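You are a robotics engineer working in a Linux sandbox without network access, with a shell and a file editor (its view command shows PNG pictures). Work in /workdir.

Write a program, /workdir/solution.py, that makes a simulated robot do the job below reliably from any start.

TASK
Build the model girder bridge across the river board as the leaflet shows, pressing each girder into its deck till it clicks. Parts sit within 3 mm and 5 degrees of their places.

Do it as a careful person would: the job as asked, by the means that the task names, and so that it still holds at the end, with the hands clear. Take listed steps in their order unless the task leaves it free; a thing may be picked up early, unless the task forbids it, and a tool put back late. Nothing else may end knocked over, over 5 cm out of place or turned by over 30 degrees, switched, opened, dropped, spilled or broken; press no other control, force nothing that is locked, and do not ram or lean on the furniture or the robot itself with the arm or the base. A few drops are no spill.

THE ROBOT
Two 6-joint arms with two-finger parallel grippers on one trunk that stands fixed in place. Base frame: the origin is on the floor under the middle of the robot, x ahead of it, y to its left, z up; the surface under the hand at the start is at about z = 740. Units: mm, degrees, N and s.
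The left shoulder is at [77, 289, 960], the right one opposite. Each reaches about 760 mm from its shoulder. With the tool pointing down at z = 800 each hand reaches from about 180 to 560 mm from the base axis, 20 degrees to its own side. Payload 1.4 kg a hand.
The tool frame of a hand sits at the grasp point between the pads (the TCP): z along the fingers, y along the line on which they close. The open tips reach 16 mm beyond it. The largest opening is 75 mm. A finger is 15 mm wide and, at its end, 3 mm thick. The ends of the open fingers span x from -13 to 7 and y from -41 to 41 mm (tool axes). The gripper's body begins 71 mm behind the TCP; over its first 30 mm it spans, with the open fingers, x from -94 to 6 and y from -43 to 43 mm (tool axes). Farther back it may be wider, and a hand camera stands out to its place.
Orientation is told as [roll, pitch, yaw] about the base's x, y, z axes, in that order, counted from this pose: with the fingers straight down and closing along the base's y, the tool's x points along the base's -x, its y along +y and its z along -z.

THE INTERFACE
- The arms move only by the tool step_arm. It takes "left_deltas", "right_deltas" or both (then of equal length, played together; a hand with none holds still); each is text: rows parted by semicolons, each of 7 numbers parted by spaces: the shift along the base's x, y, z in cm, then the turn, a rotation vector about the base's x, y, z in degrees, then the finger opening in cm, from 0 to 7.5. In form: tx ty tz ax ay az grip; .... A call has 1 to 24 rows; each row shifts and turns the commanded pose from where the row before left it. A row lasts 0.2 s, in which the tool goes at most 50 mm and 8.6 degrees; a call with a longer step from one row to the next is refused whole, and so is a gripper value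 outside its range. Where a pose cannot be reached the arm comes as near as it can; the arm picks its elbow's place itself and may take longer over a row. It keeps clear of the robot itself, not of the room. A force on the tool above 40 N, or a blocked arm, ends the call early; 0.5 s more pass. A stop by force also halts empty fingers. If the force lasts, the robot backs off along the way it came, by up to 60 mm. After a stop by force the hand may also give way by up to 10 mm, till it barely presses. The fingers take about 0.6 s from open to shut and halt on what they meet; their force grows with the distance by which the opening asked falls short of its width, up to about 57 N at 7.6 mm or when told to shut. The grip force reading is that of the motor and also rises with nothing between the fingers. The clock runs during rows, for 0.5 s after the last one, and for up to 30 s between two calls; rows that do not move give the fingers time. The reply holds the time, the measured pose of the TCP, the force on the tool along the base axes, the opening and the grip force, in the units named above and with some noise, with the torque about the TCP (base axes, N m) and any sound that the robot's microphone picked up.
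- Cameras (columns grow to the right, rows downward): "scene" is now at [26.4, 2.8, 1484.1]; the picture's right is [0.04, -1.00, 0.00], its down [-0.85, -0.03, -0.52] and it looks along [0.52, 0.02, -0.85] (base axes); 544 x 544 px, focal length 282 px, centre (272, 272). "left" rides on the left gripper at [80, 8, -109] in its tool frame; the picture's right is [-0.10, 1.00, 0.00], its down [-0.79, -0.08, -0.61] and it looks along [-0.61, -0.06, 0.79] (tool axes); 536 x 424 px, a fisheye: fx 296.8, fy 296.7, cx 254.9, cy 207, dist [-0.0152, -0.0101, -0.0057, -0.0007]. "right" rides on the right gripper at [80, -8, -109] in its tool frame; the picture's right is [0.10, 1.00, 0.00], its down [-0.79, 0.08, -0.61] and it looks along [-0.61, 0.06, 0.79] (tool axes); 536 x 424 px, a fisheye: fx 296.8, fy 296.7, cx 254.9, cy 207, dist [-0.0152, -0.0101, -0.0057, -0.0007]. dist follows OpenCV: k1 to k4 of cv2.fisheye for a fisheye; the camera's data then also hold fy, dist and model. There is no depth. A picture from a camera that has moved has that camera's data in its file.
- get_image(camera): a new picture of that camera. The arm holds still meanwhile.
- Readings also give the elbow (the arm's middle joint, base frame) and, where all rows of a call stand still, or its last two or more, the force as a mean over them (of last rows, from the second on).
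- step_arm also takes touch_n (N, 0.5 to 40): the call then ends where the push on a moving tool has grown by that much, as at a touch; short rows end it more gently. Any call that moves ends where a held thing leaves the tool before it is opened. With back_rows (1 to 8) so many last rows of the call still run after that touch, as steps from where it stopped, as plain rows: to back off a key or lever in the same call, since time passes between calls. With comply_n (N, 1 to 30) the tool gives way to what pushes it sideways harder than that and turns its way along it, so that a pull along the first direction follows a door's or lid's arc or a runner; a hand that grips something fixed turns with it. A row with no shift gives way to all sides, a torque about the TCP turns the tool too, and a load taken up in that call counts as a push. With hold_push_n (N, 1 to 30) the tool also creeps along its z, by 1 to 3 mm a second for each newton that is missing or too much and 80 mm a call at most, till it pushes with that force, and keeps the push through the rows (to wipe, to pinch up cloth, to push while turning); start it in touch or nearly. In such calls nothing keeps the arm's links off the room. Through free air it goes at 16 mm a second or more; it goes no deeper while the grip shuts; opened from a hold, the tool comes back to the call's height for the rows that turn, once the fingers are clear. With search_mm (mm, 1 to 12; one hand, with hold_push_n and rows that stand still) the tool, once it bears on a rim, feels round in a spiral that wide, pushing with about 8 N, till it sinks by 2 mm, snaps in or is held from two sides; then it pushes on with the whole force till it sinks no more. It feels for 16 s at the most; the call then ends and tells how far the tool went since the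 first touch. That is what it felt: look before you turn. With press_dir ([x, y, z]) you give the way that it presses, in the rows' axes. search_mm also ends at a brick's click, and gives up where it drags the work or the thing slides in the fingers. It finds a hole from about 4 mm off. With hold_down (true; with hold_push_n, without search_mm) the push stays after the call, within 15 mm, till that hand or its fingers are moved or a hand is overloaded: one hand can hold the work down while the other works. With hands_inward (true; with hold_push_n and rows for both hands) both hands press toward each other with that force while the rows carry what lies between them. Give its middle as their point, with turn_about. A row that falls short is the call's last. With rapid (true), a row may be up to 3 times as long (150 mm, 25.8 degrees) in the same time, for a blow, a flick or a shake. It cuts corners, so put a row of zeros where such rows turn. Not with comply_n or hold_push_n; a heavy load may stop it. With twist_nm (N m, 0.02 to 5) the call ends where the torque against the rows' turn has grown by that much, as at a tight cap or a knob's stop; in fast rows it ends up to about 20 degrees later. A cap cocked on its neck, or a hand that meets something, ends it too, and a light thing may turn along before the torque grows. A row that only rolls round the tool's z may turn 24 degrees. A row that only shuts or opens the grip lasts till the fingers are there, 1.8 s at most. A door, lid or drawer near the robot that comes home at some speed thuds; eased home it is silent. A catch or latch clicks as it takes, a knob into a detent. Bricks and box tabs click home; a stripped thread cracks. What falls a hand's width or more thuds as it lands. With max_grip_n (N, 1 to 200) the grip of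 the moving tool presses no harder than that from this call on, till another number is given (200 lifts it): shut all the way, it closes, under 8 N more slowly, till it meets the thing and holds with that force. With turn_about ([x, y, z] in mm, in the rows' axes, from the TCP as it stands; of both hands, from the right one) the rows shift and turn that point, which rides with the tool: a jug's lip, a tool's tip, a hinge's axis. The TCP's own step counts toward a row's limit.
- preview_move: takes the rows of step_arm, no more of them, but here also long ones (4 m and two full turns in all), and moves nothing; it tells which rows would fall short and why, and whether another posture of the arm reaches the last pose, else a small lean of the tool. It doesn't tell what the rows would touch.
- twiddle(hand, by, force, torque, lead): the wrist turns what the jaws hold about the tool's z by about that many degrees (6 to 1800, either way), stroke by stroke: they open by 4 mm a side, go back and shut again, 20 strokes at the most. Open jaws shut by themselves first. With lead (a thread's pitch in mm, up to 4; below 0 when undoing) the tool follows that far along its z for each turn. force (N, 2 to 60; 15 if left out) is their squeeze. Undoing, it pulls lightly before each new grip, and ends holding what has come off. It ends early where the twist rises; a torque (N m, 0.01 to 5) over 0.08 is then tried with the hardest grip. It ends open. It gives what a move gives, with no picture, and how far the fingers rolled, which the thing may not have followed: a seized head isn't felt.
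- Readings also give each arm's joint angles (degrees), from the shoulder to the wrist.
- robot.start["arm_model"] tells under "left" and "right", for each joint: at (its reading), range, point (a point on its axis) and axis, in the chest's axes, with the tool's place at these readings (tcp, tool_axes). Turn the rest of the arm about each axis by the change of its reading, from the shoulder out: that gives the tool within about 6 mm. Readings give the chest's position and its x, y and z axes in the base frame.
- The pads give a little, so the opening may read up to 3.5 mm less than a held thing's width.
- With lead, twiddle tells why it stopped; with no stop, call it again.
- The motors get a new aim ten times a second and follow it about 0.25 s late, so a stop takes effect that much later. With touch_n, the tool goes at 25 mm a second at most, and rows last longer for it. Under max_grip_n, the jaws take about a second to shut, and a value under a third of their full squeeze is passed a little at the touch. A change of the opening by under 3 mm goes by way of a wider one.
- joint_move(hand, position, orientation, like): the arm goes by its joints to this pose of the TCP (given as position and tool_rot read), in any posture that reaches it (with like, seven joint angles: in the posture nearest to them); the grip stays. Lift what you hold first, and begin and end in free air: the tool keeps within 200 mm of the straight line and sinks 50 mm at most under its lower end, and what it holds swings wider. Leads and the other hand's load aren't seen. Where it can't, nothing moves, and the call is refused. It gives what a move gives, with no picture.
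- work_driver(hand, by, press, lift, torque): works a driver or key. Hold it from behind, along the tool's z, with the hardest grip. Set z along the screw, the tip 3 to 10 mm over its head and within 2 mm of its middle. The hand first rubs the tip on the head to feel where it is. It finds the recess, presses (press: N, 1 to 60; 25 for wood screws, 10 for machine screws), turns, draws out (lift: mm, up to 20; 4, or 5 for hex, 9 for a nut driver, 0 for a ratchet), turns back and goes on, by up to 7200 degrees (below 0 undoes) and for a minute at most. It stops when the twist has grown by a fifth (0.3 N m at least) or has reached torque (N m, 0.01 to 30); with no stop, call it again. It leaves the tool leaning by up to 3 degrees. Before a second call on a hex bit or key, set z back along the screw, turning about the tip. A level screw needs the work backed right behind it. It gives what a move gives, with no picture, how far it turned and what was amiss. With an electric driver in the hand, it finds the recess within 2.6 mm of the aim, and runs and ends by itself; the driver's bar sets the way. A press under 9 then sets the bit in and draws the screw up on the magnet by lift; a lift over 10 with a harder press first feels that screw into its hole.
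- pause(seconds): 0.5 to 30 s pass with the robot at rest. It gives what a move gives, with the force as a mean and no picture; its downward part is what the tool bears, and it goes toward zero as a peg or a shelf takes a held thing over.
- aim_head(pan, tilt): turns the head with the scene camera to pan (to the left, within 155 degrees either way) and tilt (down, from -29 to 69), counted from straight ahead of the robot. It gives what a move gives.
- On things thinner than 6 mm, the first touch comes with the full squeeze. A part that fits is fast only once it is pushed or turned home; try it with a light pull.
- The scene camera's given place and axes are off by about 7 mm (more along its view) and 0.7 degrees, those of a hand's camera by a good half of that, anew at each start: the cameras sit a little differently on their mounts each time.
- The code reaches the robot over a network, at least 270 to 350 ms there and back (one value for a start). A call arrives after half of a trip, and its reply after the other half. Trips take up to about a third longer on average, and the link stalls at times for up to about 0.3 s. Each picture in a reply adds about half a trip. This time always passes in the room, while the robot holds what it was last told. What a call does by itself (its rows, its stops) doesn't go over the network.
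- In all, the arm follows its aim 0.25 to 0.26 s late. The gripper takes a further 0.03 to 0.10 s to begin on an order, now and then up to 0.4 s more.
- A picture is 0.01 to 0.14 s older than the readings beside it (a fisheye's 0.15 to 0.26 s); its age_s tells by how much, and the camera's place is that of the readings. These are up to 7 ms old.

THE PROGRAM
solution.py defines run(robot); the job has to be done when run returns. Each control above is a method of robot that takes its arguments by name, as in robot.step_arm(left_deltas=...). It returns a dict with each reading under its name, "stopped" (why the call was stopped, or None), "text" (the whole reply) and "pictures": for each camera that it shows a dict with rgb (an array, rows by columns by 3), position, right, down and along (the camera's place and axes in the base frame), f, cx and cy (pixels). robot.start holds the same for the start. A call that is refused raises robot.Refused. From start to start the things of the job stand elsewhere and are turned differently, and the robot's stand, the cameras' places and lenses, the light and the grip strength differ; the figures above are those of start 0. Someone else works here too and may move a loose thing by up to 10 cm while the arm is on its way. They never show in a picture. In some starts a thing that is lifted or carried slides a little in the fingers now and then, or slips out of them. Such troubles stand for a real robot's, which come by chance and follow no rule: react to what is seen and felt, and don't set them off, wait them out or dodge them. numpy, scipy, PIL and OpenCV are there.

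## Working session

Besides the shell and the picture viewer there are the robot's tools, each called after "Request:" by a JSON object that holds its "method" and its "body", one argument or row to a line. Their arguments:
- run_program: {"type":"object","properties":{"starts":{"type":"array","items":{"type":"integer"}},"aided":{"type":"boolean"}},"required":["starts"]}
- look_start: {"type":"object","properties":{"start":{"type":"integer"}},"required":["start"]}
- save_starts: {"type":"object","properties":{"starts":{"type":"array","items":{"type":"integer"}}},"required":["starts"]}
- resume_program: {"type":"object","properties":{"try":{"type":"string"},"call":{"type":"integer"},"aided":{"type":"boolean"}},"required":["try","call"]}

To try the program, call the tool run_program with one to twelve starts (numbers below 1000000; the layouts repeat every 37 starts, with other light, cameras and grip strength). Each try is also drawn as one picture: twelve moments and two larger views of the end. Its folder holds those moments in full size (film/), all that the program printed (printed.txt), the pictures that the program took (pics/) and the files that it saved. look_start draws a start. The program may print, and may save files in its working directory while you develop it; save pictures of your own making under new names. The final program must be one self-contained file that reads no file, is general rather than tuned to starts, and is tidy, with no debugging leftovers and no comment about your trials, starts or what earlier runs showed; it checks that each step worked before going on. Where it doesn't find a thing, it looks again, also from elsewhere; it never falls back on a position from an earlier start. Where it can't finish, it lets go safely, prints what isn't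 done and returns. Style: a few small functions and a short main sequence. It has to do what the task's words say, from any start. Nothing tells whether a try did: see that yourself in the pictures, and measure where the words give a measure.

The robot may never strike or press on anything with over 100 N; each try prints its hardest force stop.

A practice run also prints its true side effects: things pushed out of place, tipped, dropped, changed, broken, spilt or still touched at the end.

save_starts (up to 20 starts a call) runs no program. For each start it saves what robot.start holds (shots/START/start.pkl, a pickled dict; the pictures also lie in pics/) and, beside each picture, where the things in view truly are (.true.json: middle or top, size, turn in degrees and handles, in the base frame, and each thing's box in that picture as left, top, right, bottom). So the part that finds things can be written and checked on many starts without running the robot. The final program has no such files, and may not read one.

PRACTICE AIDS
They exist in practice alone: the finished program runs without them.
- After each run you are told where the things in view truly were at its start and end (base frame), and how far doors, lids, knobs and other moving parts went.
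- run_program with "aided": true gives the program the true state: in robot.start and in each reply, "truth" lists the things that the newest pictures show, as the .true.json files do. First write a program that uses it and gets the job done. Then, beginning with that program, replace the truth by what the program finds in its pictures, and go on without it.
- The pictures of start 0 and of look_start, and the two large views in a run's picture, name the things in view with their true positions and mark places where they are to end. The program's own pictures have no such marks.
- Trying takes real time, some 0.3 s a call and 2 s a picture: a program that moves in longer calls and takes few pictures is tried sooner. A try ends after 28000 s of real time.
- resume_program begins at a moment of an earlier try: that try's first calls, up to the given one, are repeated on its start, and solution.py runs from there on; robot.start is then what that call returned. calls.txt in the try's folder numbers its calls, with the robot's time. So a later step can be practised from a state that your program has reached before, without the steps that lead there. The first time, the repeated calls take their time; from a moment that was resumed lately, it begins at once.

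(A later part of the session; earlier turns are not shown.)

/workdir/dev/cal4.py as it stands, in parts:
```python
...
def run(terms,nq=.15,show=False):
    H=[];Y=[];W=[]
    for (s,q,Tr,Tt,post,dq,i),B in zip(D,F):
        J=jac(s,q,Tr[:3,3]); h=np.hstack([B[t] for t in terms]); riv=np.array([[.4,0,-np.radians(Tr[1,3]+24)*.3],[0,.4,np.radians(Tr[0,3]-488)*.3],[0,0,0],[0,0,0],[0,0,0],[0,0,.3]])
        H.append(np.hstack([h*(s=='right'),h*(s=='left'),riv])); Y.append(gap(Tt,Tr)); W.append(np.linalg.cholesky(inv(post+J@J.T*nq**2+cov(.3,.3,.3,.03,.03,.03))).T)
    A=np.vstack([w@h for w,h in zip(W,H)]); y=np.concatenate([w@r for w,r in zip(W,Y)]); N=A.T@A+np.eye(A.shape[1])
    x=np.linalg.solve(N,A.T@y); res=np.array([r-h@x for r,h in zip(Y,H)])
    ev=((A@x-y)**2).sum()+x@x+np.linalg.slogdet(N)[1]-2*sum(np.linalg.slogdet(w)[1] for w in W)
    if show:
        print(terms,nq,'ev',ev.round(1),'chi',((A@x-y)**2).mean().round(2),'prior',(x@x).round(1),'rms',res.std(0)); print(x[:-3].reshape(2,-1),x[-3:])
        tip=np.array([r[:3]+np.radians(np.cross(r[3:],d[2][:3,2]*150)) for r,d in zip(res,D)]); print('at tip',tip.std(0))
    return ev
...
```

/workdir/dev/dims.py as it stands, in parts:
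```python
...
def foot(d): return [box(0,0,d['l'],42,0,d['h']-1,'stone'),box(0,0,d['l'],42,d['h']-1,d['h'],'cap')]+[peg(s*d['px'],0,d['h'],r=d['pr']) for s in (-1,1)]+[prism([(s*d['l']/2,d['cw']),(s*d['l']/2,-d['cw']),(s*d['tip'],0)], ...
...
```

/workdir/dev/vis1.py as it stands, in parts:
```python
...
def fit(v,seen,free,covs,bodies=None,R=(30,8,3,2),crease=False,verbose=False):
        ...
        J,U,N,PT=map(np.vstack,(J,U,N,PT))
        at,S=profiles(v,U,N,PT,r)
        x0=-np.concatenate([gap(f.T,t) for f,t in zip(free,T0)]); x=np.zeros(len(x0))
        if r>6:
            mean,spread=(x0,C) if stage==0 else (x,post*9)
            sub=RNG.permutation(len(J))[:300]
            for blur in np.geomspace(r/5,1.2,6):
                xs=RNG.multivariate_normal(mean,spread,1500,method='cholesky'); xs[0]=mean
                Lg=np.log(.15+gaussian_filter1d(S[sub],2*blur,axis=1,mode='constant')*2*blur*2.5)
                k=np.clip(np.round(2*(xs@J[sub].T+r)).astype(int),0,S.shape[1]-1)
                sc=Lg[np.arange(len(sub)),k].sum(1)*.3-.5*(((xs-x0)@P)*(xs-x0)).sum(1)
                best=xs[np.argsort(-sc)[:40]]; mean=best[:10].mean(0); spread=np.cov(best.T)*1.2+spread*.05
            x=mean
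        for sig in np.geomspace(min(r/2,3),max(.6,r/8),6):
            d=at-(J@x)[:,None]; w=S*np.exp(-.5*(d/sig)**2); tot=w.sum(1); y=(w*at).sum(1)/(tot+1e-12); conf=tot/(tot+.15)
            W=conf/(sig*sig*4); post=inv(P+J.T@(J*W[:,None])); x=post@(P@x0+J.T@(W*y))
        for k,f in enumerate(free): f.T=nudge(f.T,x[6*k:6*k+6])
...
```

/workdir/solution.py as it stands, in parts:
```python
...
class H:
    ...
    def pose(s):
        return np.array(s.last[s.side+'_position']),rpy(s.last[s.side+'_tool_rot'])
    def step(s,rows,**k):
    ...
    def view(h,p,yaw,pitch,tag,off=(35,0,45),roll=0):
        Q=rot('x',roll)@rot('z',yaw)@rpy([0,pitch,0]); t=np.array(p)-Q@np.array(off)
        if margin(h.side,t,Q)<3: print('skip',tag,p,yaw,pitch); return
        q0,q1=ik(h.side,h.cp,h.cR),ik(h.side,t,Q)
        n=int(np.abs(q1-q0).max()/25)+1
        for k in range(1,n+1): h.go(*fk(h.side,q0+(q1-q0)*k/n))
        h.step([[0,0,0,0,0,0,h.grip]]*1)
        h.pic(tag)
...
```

View /workdir/v/a.png

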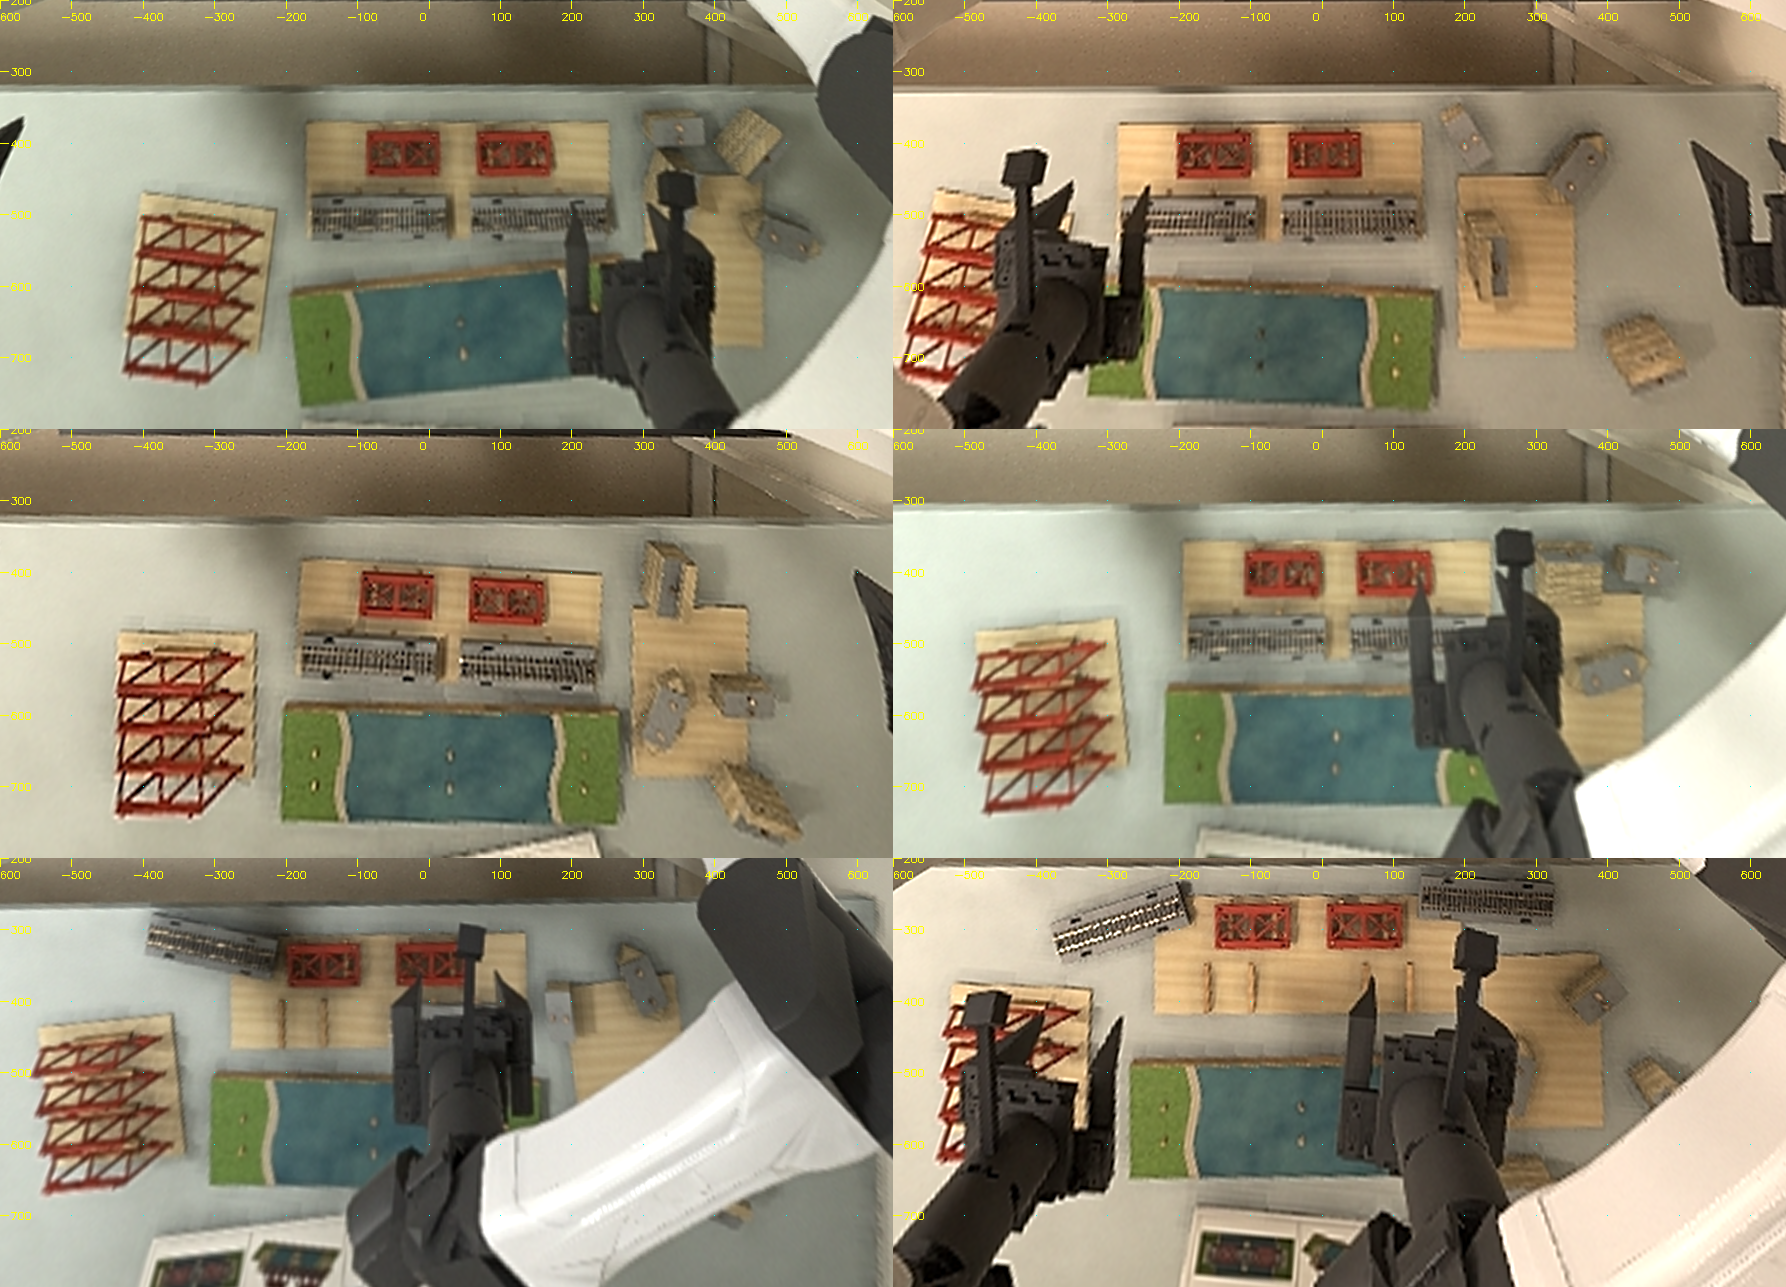

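```bash
mkdir -p /workdir/src; cd /workdir
cat > src/10_geometry.py <<'EOF'
"""Builds the model girder bridge.

One filter holds the places of all parts and the errors of both arms and all cameras; every picture refines it by
matching the edges of the parts' known shapes. Lengths are in mm, angles in degrees. The frame of a part has x across
the bridge, y along it and z up from the middle of its foot.
"""
import itertools

import cv2
import numpy as np
from numpy.linalg import inv, norm
from scipy.linalg import block_diag
from scipy.ndimage import gaussian_filter1d
from scipy.spatial import ConvexHull
from scipy.spatial.transform import Rotation

TABLE = 740.
SIGNS = (-1, 1)
DOWN = np.diag([-1., 1, -1])
RANDOM = np.random.default_rng(0)


class Trouble(Exception):
    """A step did not work."""


# ---------------------------------------------------------------- geometry

def spin(axes, angles):
    return Rotation.from_euler(axes, angles, degrees=True).as_matrix()


def pose(shift=(0, 0, 0), turn=np.eye(3)):
    result = np.eye(4)
    result[:3, :3], result[:3, 3] = turn, shift
    return result


def flat(x, y, z, yaw=0):
    return pose((x, y, z), spin('z', yaw))


def raised(place, height):
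    return pose((0, 0, height)) @ place


def carry(place, points):
    return np.asarray(points, float) @ place[:3, :3].T + place[:3, 3]


def unit(vectors):
    return vectors / (norm(vectors, axis=-1, keepdims=True) + 1e-12)


def yaw_of(place):
    return np.degrees(np.arctan2(place[1, 0], place[0, 0]))


def twist(change):
    return pose(change[:3], Rotation.from_rotvec(change[3:], degrees=True).as_matrix())


def gap(start, end):
    """The shift and the rotation vector, in the outer axes, that lead from one pose to the other."""
    turn = Rotation.from_matrix(end[:3, :3] @ start[:3, :3].T).as_rotvec(degrees=True)
    return np.r_[end[:3, 3] - start[:3, 3], turn]


def between(start, end, share):
    step = twist(gap(start, end) * share)
    return pose(start[:3, 3] + step[:3, 3], step[:3, :3] @ start[:3, :3])


def adjoint(place):
    """Turns a small motion in a frame's own axes into one about the outer origin."""
    turn = place[:3, :3]
    return np.block([[turn, np.radians(np.cross(place[:3, 3], turn.T)).T], [np.zeros((3, 3)), turn]])


EOF
cat > src/20_shapes.py <<'EOF'
# ---------------------------------------------------------------- shapes

# Per material, measured against the table top: log red/green, log blue/green, log brightness and log texture,
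# first their means and then their spreads.
MATERIALS = {
    'other': (0, 0, -.3, -3.5, .4, .4, .9, 1.2),
    'table': (0, 0, 0, -4.5, .03, .04, .4, .6),
    'wood': (.16, -.27, 0, -4.3, .05, .09, .4, .6),
    'grass': (-.2, -.58, -.5, -3.3, .07, .14, .4, .7),
    'water': (-.33, .08, -.7, -4.2, .12, .08, .5, .7),
    'sand': (.11, -.13, -.15, -3.3, .04, .07, .3, .7),
    'timber': (.27, -.35, -.45, -3, .08, .12, .5, .8),
    'stone': (.16, -.28, -.3, -2.9, .05, .09, .5, .5),
    'grey': (.02, .02, -.27, -3.8, .03, .04, .35, .8),
    'track': (.06, -.03, -.7, -2.2, .08, .08, .4, .5),
    'brass': (.13, -.2, 0, -2, .07, .12, .4, .6),
    'hole': (.1, -.05, -1.3, -2, .3, .2, .6, .7),
    'red': (.95, -.17, -.6, -3, .22, .1, .5, .9),
    'black': (.03, .03, -1.1, -3.8, .12, .12, .45, .8),
}
PAINT = {name: number for number, name in enumerate(MATERIALS)}
COLOURS = np.array(list(MATERIALS.values()), np.float32)


class Solid:
    """A convex piece of a body."""

    def __init__(self, corners, side, top=None):
        self.corners = corners = np.array(corners, float)
        hull = ConvexHull(corners)
        self.planes = hull.equations[np.unique(hull.equations.round(4) + 0., axis=0, return_index=True)[1]]
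        touch = np.abs(corners @ self.planes[:, :3].T + self.planes[:, 3]) < 1e-3
        self.edges = [corners[[i, j]] for i, j in itertools.combinations(hull.vertices, 2)
                      if (touch[i] & touch[j]).sum() > 1]
        self.paint = np.where(self.planes[:, 2] > .99, PAINT[top or side], PAINT[side])
        self.low, self.high = corners.min(0), corners.max(0)
        self.middle, self.radius = (self.low + self.high) / 2, norm(self.high - self.low) / 2


def prism(outline, low, high, *paints):
    return Solid([(x, y, z) for x, y in outline for z in (low, high)], *paints)


def block(x, y, width, length, low, high, *paints):
    return prism([(x + i * width / 2, y + j * length / 2) for i in SIGNS for j in SIGNS], low, high, *paints)


def bar(start, end, width):
    side = unit(np.subtract(end, start)) @ [[0, 1], [-1, 0]] * width / 2
    return [start + side, start - side, end + side, end - side]


def ring(x, y, radius):
    return [(x + radius * np.cos(a), y + radius * np.sin(a)) for a in np.radians(np.arange(0, 360, 45))]


def peg(x, y, z, height=9):
    levels = (3, 0), (3, height - 3), (1.6, height)
    return Solid([(*point, z + rise) for radius, rise in levels for point in ring(x, y, radius)], 'timber')


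def masonry(length, width, height):
    return [block(0, 0, length, width, 0, height - 1, 'stone'), block(0, 0, length, width, height - 1, height, 'grey')]


def river_shape():
    def strip(xs, sign, inner, outer, paint):
        shore = [(x, sign * y - 5.2 * np.sin(x / 20.2) * (y < 230)) for x in xs for y in (inner, outer)]
        return prism(shore, 19.99, 20.01, paint)

    cuts = np.linspace(-75, 75, 11)
    bands = (140.2, 152.5, 'sand'), (152.5, 230, 'grass')
    return ([block(0, 0, 150, 460, 1.4, 20, 'timber', 'water')]
            + [strip(xs, sign, *band) for xs in zip(cuts, cuts[1:]) for sign in SIGNS for band in bands]
            + [peg(22 * i, 182.6 * j, 20, 10) for i in SIGNS for j in (-1, 0, 1)])


def abutment_shape():
    return masonry(76, 40, 56) + [block(0, 13, 75, 14, 56, 66, 'stone'), peg(0, -5, 56)]


def footing_shape():
    points = [prism([(38 * i, 19.5), (38 * i, -19.5), (58 * i, 0)], 0, 17, 'stone') for i in SIGNS]
    return masonry(76, 42, 20) + points + [peg(22 * i, 0, 20) for i in SIGNS]


def pier_shape():
    return masonry(68, 34, 36) + [peg(0, 8.7 * i, 36) for i in SIGNS]


def deck_shape():
    return ([block(0, 0, 58, 183, 0, 10, 'grey'), block(0, 0, 30, 181, 10, 12, 'track')]
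            + [block(23.6 * i, 55 * j, 5.6, 14.6, 9.99, 10.01, 'hole') for i in SIGNS for j in SIGNS]
            + [block(8.85 * i, 0, 1.3, 182, 12.5, 15, 'brass') for i in SIGNS])


def girder_shape():
    def strut(foot, head):
        return Solid([(x, y, z) for y, z in bar((foot, 10.8), (head, 67.4), 4.4) for x in (-2, 2)], 'red')

    struts = (78.3, 52.5), (26, 51.7), (26.3, .3)
    return ([block(0, 0, 5, 170, 8, 14, 'red'), block(0, 0, 5, 107.4, 62, 73, 'red')]
            + [block(0, 55 * i, 5, 14, 0, 8, 'red') for i in SIGNS]
            + [block(0, 42 * i, 2.7, 2.7, 73, 80, 'red') for i in SIGNS]
            + [strut(foot * i, head * i) for foot, head in struts for i in SIGNS])


def bracing_shape():
    return ([block(23.65 * i, 0, 10.7, 100, 0, 8, 'red') for i in SIGNS]
            + [block(0, y, 36.6, 5.8, 1, 7, 'red') for y in (-47.1, 0, 47.1)]
            + [prism(bar((-18.3 * i, 1.8 * j), (18.3 * i, 45.5 * j), 3), 4, 5.5, 'red') for i in SIGNS for j in SIGNS])


def rack_shape():
    rails = [block(x + 5 * i, 0, 3, 80, 6, 20.5, 'wood') for x in (-75, -25, 25, 75) for i in SIGNS]
    return [block(0, 0, 199, 189, 0, 6, 'wood')] + rails


def tray_shape():
    return [block(0, 0, 159.5, 419.5, 0, 6, 'wood')]


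def finger_shape(opening):
    """Both fingers in the tool frame, from cross sections: z, x of the back edge, y of the inner and outer face."""
    sections = ((16, -5.1, 0, 1.1), (10, -12.1, 0, 2.6), (-12, -29.2, .4, 6.5), (-25, -40.4, 1.1, 11.9),
                (-50, -52, 2.2, 22.2), (-70, -52, 2.6, 23))

    def corners(sign, z, back, inner, outer):
        outline = (6.5, inner), (6.5, outer), (back, inner), ((back + 6.5) / 2, .75 * outer + .25 * inner)
        return [(x, sign * (opening / 2 + y), z) for x, y in outline]

    return [Solid(corners(sign, *a) + corners(sign, *b), 'black')
            for a, b in zip(sections, sections[1:]) for sign in SIGNS]


def edge_points(solids, spacing):
    """Points along all edges, and the step from each to the next."""
    points, steps = [], []
    for start, end in (edge for solid in solids for edge in solid.edges):
        count = int(norm(end - start) / spacing + .3)
        points += [start + (end - start) * (i + .5) / count for i in range(count)]
        steps += [(end - start) / max(count, 1)] * count
    return np.array(points), np.array(steps)


def cast(eye, rays, bodies):
    """Where rays first meet the bodies: distance, material and the face's normal."""
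    depth, paint, normal = np.full(len(rays), 1e9), np.zeros(len(rays), int), np.zeros((len(rays), 3))
    for body in bodies:
        place = body.pose()
        origin, ways = carry(inv(place), eye), rays @ place[:3, :3]
        for solid in body.solids:
            toward = solid.middle - origin
            outside = toward @ toward - solid.radius ** 2
            near = np.flatnonzero(ways @ toward > (np.sqrt(outside) if outside > 0 else -1e9))
            if len(near):
                rate = ways[near] @ solid.planes[:, :3].T + 1e-12
                reach = -(solid.planes @ np.r_[origin, 1]) / rate
                entries = np.where(rate < 0, reach, -1e9)
                entry, face = entries.max(1), entries.argmax(1)
                hit = (entry > 0) & (entry < np.where(rate > 0, reach, 1e9).min(1)) & (entry < depth[near])
                near, face = near[hit], face[hit]
                depth[near], paint[near] = entry[hit], solid.paint[face]
                normal[near] = solid.planes[face, :3] @ place[:3, :3].T
    return depth, paint, normal


EOF
cat > src/30_pictures.py <<'EOF'
# ---------------------------------------------------------------- pictures

def camera_pose(picture):
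    axes = np.array([picture['right'], picture['down'], picture['along']]).T
    return pose(picture['position'], Rotation.from_matrix(axes).as_matrix())


def sample(image, pixels):
    pixels = pixels.astype(np.float32)
    return cv2.remap(image, pixels[..., 0], pixels[..., 1], cv2.INTER_LINEAR, borderMode=cv2.BORDER_REPLICATE)


def likeness(colours, paint):
    """From 0 to 1: how well colours suit a material."""
    model = COLOURS[paint]
    return (1 + (((colours[..., :3] - model[..., :3]) / model[..., 4:7]) ** 2).sum(-1) / 6) ** -2.5


class View:
    """A picture with its lens, the place of its camera and its colours as measured against the table top."""

    def __init__(self, picture, camera, covers=()):
        self.lens, self.camera, self.place = picture, camera, camera.pose()
        self.centre = np.array([picture['cx'], picture['cy']])
        self.focal = np.array([picture['f'], picture.get('fy', picture['f'])])
        self.bend = [*picture['dist'][::-1], 1] if 'dist' in picture else None
        self.rgb = cv2.GaussianBlur(picture['rgb'].astype(np.float32), (0, 0), .6)
        self.hidden = self.blind_spots(covers)
        logs, bright = np.log(self.rgb + 3), np.log(self.rgb.mean(2) + 3)
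        grain = cv2.GaussianBlur(np.abs(bright - cv2.medianBlur(bright, 5)), (0, 0), 2.5)
        self.colours = np.dstack([logs[..., 0] - logs[..., 1], logs[..., 2] - logs[..., 1], bright, np.log(grain + 1e-3)])
        camera.tint = self.table_tint() if camera.tint is None else camera.tint
        self.colours -= np.float32([*camera.tint, np.percentile(bright[~self.hidden], 70), 0])

    def blind_spots(self, covers):
        """The pixels outside the lens's circle or behind the given solids of the camera's own hand."""
        hidden = np.zeros(self.rgb.shape[:2], np.uint8)
        hidden[[0, -1]] = hidden[:, [0, -1]] = 1
        hidden[cv2.blur(self.rgb.max(2), (3, 3)) < 6] = 1
        for solid in covers:
            outline = self.pixels(carry(inv(self.camera.local), solid.corners))
            cv2.fillConvexPoly(hidden, cv2.convexHull(outline.round().astype(np.int32)), 1)
        if self.bend:
            hidden[int(self.pixels(carry(inv(self.camera.local), (6.5, 0, -52)))[1]):] = 1
        return cv2.dilate(hidden, np.ones((7, 7), np.uint8)) > 0

    def table_tint(self):
        """The commonest colour where the picture shows the table top."""
        rows, columns = np.nonzero(~self.hidden & (self.colours[..., 2] > 4.2) & (self.colours[..., 2] < 5.5))
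        x, y, _ = self.ground(np.c_[columns, rows], TABLE).T
        tints = cv2.blur(self.colours, (3, 3))[rows, columns, :2][(x > 330) & (x < 750) & (np.abs(y) < 650)]
        counts, reds, blues = np.histogram2d(*tints.T, bins=80, range=[(-.2, .3), (-.35, .2)])
        red, blue = np.unravel_index(cv2.GaussianBlur(counts, (0, 0), 2).argmax(), counts.shape)
        return np.median(tints[norm(tints - (reds[red], blues[blue]), axis=1) < .04], axis=0)

    def pixels(self, points):
        """Projects points given in the camera's axes."""
        radius = np.hypot(points[..., :1], points[..., 1:2]) + 1e-9
        if self.bend:
            angle = np.arctan2(radius, points[..., 2:])
            scale = angle * np.polyval(self.bend, np.minimum(angle, 1.3) ** 2) / radius
        else:
            scale = 1 / np.maximum(points[..., 2:], 1e-3)
        return self.centre + self.focal * scale * points[..., :2]

    def project(self, points):
        return self.pixels(carry(inv(self.place), points))

    def rays(self, pixels):
        offset = (pixels - self.centre) / self.focal
        angle = radius = norm(offset, axis=-1, keepdims=True) + 1e-9
        for _ in range(8):
            angle = radius / np.polyval(self.bend, np.minimum(angle, 1.3) ** 2) if self.bend else np.arctan(radius)
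        return np.concatenate([offset * np.sin(angle) / radius, np.cos(angle)], -1) @ self.place[:3, :3].T

    def ground(self, pixels, height):
        rays = self.rays(pixels)
        return self.place[:3, 3] + rays * (height - self.place[2, 3]) / np.minimum(rays[:, 2:], -1e-3)

    def index(self, pixels):
        column, row = np.moveaxis(np.clip(pixels + .5, 0, np.array(self.hidden.shape[::-1]) - 1).astype(int), -1, 0)
        return row, column

    def outline(self, body, bodies):
        """The visible points of a body where two materials meet, with their normals in the picture and the materials."""
        place = body.pose()
        points = carry(place, body.points)
        pixels = self.project(points)
        along = self.project(points + .1 * body.steps @ place[:3, :3].T) - pixels
        thinned = np.arange(len(points)) * .618 % 1 < norm(along, axis=1) * 10 / 3
        keep = thinned & ~self.hidden[self.index(pixels)]
        points, pixels, normals = points[keep], pixels[keep], unit(along[keep]) @ [[0, 1], [-1, 0]]
        eye = self.place[:3, 3]
        depth, paint, _ = cast(eye, self.rays(np.vstack([pixels - .03 * normals, pixels + .03 * normals])), bodies)
        paint = paint.reshape(2, -1).T
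        keep = (np.abs(depth.reshape(2, -1).min(0) - norm(points - eye, axis=1)) < .6) & (paint[:, 0] != paint[:, 1])
        return points[keep], normals[keep], paint[keep]

    def edges(self, points, normals, paint, reach):
        """Along each normal, in half pixels: where edges lie, and how well each suits the expected materials."""
        offsets = np.arange(-reach - 3, reach + 3.1, .5)
        lines = self.project(points)[:, None] + offsets[:, None] * normals[:, None]
        aside = (normals @ [[0, 1.5], [-1.5, 0]])[:, None]
        left, middle, right = (sample(self.rgb, lines + i * aside) for i in (-1, 0, 1))
        mean = (left + middle + right) / 3
        across, along = (np.sqrt(g.mean(-1) ** 2 + 3 * ((g - g.mean(-1, keepdims=True)) ** 2).sum(-1))
                         for g in (np.gradient(mean, .5, axis=1), (right - left) / 3))
        before, after = np.roll(across, 1, 1), np.roll(across, -1, 1)
        peak = (across > before) & (across >= after) & ~self.hidden[self.index(lines)]
        offsets = offsets + peak * .25 * (after - before) / np.maximum(2 * across - before - after, 1e-6)
        sharp = across ** 2 / (across ** 2 + 2 * along ** 2 + (.02 * (mean.mean(-1) + 12)) ** 2)
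        colours = (sample(self.colours, lines + .7 * aside) + sample(self.colours, lines - .7 * aside)) / 2
        suits = [np.where(side > 0, likeness(colours, side), 1) for side in (paint[:, :1], paint[:, 1:])]
        proper, swapped = (np.prod([np.maximum(np.roll(suit, 3 * i, 1), np.roll(suit, 5 * i, 1))
                                    for suit, i in zip(suits, order)], axis=0) for order in ((1, -1), (-1, 1)))
        return offsets[:, 6:-6], (peak * sharp * proper / np.sqrt(proper + swapped + 1e-9))[:, 6:-6]


EOF
cat > src/40_filter.py <<'EOF'
# ---------------------------------------------------------------- the filter

class Frame:
    """A pose that rides on a parent frame and is known to within some spread."""

    def __init__(self, world, parent, local, spread):
        self.world, self.parent, self.local = world, parent, local
        self.slot = np.arange(len(spread)) + len(world.cov)
        world.cov = block_diag(world.cov, np.diag(np.square(spread)))
        world.frames.append(self)

    def pose(self):
        return self.parent.pose() @ self.local if self.parent else self.local

    def motions(self):
        """How the frame moves with each of its own unknowns."""
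        return adjoint(self.pose())

    def jacobian(self):
        result = self.parent.jacobian() if self.parent else np.zeros((6, len(self.world.cov)))
        result[:, self.slot] += self.motions()
        return result

    def correct(self, change):
        self.local = self.local @ twist(change)

    def loosen(self, spread):
        self.world.cov[self.slot, self.slot] += np.square(spread)

    def attach(self, parent, spread, place=None):
        place = self.pose() if place is None else place
        self.parent, self.local = parent, inv(parent.pose()) @ place if parent else place
        self.world.cov[self.slot] = self.world.cov[:, self.slot] = 0
        self.loosen(spread)


class Camera(Frame):
    tint = None


class Body(Frame):
    """A thing with a shape. It counts in pictures and in plans once it is known."""

    def __init__(self, world, name, solids):
        super().__init__(world, None, np.eye(4), np.zeros(6))
        self.name, self.solids, self.known = name, solids, False
        self.points, self.steps = edge_points(solids, 2.5)
        self.boxes = np.array([(s.middle, (s.high - s.low) / 2) for s in solids if (s.high - s.low).min() > 1])


def rough_fit(slopes, strength, reach, prior):
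    """A random search, from coarse to fine, for the change that brings most outline points onto edges."""
    some = RANDOM.permutation(len(slopes))[:300]
    _, gains, ways = np.linalg.svd(slopes[some], full_matrices=False)
    ways, gains = ways[:9], gains[:9] / np.sqrt(len(some))
    slopes, prior = slopes[some] @ ways.T, ways @ prior
    mean, cov = np.zeros(len(ways)), np.diag(np.minimum(1, reach / 3 / (gains + 1e-9)) ** 2)
    for blur in np.geomspace(max(reach / 5, 1.2), 1.2, 6):
        tries = np.vstack([mean, RANDOM.multivariate_normal(mean, cov, 1200, method='cholesky')])
        reward = np.log(.15 + 5 * blur * gaussian_filter1d(strength[some], 2 * blur, axis=1, mode='constant'))
        at = np.clip(2 * (tries @ slopes.T + reach) + .5, 0, strength.shape[1] - 1).astype(int)
        score = .3 * reward[np.arange(len(some)), at].sum(1) - .5 * ((tries - prior) ** 2).sum(1)
        best = tries[np.argsort(-score)[:40]]
        mean, cov = best[:10].mean(0), 1.2 * np.cov(best.T) + .05 * cov
    return mean @ ways


def fine_fit(slopes, offsets, strength, reach, prior, change, fuzz):
    """Draws each outline point to the edges near it. Gives the change, its covariance and each point's support."""
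    for window in np.geomspace(min(reach / 2, 3), max(reach / 8, .6), 6):
        pull = strength * np.exp(-.5 * ((offsets - (slopes @ change)[:, None]) / window) ** 2)
        total = pull.sum(1) + 1e-12
        support = total / (total + .15)
        weighted = slopes.T * support / (4 * window ** 2 + fuzz ** 2)
        cov = inv(np.eye(len(prior)) + weighted @ slopes)
        change = cov @ (prior + weighted @ ((pull * offsets).sum(1) / total))
    return change, cov, support


class World:
    """All frames, and the joint covariance of their errors."""

    def __init__(self):
        self.frames, self.cov = [], np.zeros((0, 0))

    def bodies(self):
        return [frame for frame in self.frames if isinstance(frame, Body) and frame.known]

    def state(self):
        return self.cov.copy(), [(frame.parent, frame.local) for frame in self.frames]

    def restore(self, state):
        self.cov = state[0].copy()
        for frame, (parent, local) in zip(self.frames, state[1]):
            frame.parent, frame.local = parent, local

    def linearise(self, view, bodies):
        """The outline points of the bodies, and how they move across their edges with each unknown."""
        view.place, own, rows = view.camera.pose(), view.camera.jacobian(), []
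        scene = list(dict.fromkeys(self.bodies() + bodies))
        for body in bodies:
            points, normals, paint = view.outline(body, scene)
            pixels = view.project(points)
            slope = np.stack([((view.project(points + step) - pixels) * normals).sum(1) * 10 for step in .1 * np.eye(3)], 1)
            slopes = np.hstack([slope, np.radians(np.cross(points, slope))]) @ (body.jacobian() - own)
            rows.append((points, normals, paint, slopes, .25 * norm(slope, axis=1)))
        return [np.concatenate(column) for column in zip(*rows)]

    def match(self, view, bodies, least=.45):
        """Refines the filter by the bodies' edges in a view, if they fit well enough. Gives the share that fits."""
        before = self.state()
        values, vectors = np.linalg.eigh(self.cov)
        root = (vectors * np.sqrt(np.abs(values)))[:, values > 1e-7]
        prior, reach, quality = np.zeros(root.shape[1]), None, 0
        for _ in range(5):
            points, normals, paint, slopes, fuzz = self.linearise(view, bodies)
            if len(points) < 15:
                quality = 0
                break
            slopes = slopes @ root
            reach = reach or int(np.clip(2.5 * np.percentile(norm(slopes, axis=1), 80), 4, 45))
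            offsets, strength = view.edges(points, normals, paint, reach)
            change = rough_fit(slopes, strength, reach, prior) if reach > 5 else np.zeros(len(prior))
            change, cov, support = fine_fit(slopes, offsets, strength, reach, prior, change, fuzz)
            for frame in self.frames:
                frame.correct(root[frame.slot] @ change)
            prior, quality, self.cov = prior - change, support.mean(), root @ cov @ root.T
            if reach == 2:
                break
            reach = max(2, (reach + 2) // 3)
        if quality < least:
            self.restore(before)
        view.place = view.camera.pose()
        return quality


EOF
```

```text
(no output)
```

```bash
cd /workdir; ls -la . src dev runs; wc src/*
```

```text
.:
total 52
drwxr-xr-x  9 agent agent 4096 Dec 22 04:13 .
drwxr-xr-x 22 root  root  4096 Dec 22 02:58 ..
-rw-r--r--  1 agent agent  254 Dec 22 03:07 crop.py
drwxr-xr-x  2 agent agent 4096 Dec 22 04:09 dev
drwxr-xr-x  2 agent agent 4096 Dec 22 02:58 pics
drwxr-xr-x  9 agent agent 4096 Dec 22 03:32 runs
drwxr-xr-x 42 agent agent 4096 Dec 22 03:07 shots
-rw-r--r--  1 agent agent 5585 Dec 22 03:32 solution.py
drwxr-xr-x  2 agent agent 4096 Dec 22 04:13 src
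drwxr-xr-x  3 agent agent 4096 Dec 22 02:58 start0
drwxr-xr-x  2 agent agent 4096 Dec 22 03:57 v

dev:
total 26432
drwxr-xr-x 2 agent agent     4096 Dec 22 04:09 .
drwxr-xr-x 9 agent agent     4096 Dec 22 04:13 ..
-rw-r--r-- 1 agent agent    27585 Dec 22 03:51 D9.pkl
-rw-r--r-- 1 agent agent     5630 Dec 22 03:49 T9.pkl
-rw-r--r-- 1 agent agent     5630 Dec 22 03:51 T9b.pkl
-rw-r--r-- 1 agent agent      876 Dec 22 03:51 cal.py
-rw-r--r-- 1 agent agent     2228 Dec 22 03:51 cal2.py
-rw-r--r-- 1 agent agent     1236 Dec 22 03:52 cal3.py
-rw-r--r-- 1 agent agent     2284 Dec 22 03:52 cal4.py
-rw-r--r-- 1 agent agent     1486 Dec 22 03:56 d2.py
-rw-r--r-- 1 agent agent     2871 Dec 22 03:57 d3.py
-rw-r--r-- 1 agent agent      810 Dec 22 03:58 d4.py
-rw-r--r-- 1 agent agent     4599 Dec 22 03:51 dims.py
-rw-r--r-- 1 agent agent      352 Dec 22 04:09 edge.py
-rw-r--r-- 1 agent agent     1518 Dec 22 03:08 exlib.py
-rw-r--r-- 1 agent agent      776 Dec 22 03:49 f1.py
-rw-r--r-- 1 agent agent      955 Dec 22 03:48 f2.py
-rw-r--r-- 1 agent agent     1551 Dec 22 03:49 f3.py
-rw-r--r-- 1 agent agent      403 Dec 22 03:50 f4.py
-rw-r--r-- 1 agent agent      241 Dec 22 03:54 f5.py
-rw-r--r-- 1 agent agent      831 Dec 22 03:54 f6.py
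-rw-r--r-- 1 agent agent     3147 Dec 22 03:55 fing.py
-rw-r--r-- 1 agent agent     2669 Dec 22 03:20 kin.py
-rw-r--r-- 1 agent agent     1638 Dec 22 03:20 kin0.py
-rw-r--r-- 1 agent agent      491 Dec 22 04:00 lay.py
-rw-r--r-- 1 agent agent     4398 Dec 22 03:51 left.pkl
-rw-r--r-- 1 agent agent      958 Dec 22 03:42 mont.py
-rw-r--r-- 1 agent agent      677 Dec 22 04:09 reach.py
-rw-r--r-- 1 agent agent     4398 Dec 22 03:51 right.pkl
-rw-r--r-- 1 agent agent 26883488 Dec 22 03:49 riv.npy
-rw-r--r-- 1 agent agent     2662 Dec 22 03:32 vis0.py
-rw-r--r-- 1 agent agent     9409 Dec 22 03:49 vis1.py

runs:
total 36
drwxr-xr-x 9 agent agent 4096 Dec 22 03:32 .
drwxr-xr-x 9 agent agent 4096 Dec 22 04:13 ..
drwxr-xr-x 3 agent agent 4096 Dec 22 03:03 002_start1
drwxr-xr-x 4 agent agent 4096 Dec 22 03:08 004_start4
drwxr-xr-x 4 agent agent 4096 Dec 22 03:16 005_start4
drwxr-xr-x 4 agent agent 4096 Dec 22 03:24 006_start0
drwxr-xr-x 4 agent agent 4096 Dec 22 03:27 007_start5
drwxr-xr-x 4 agent agent 4096 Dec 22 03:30 008_start5
drwxr-xr-x 4 agent agent 4096 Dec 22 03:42 009_start18

src:
total 36
drwxr-xr-x 2 agent agent 4096 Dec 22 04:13 .
drwxr-xr-x 9 agent agent 4096 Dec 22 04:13 ..
-rw-r--r-- 1 agent agent 2205 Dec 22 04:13 10_geometry.py
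-rw-r--r-- 1 agent agent 7446 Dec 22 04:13 20_shapes.py
-rw-r--r-- 1 agent agent 6897 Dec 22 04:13 30_pictures.py
-rw-r--r-- 1 agent agent 6330 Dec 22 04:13 40_filter.py
   79   283  2205 src/10_geometry.py
  167  1147  7446 src/20_shapes.py
  118   816  6897 src/30_pictures.py
  136   738  6330 src/40_filter.py
  500  2984 22878 total
```

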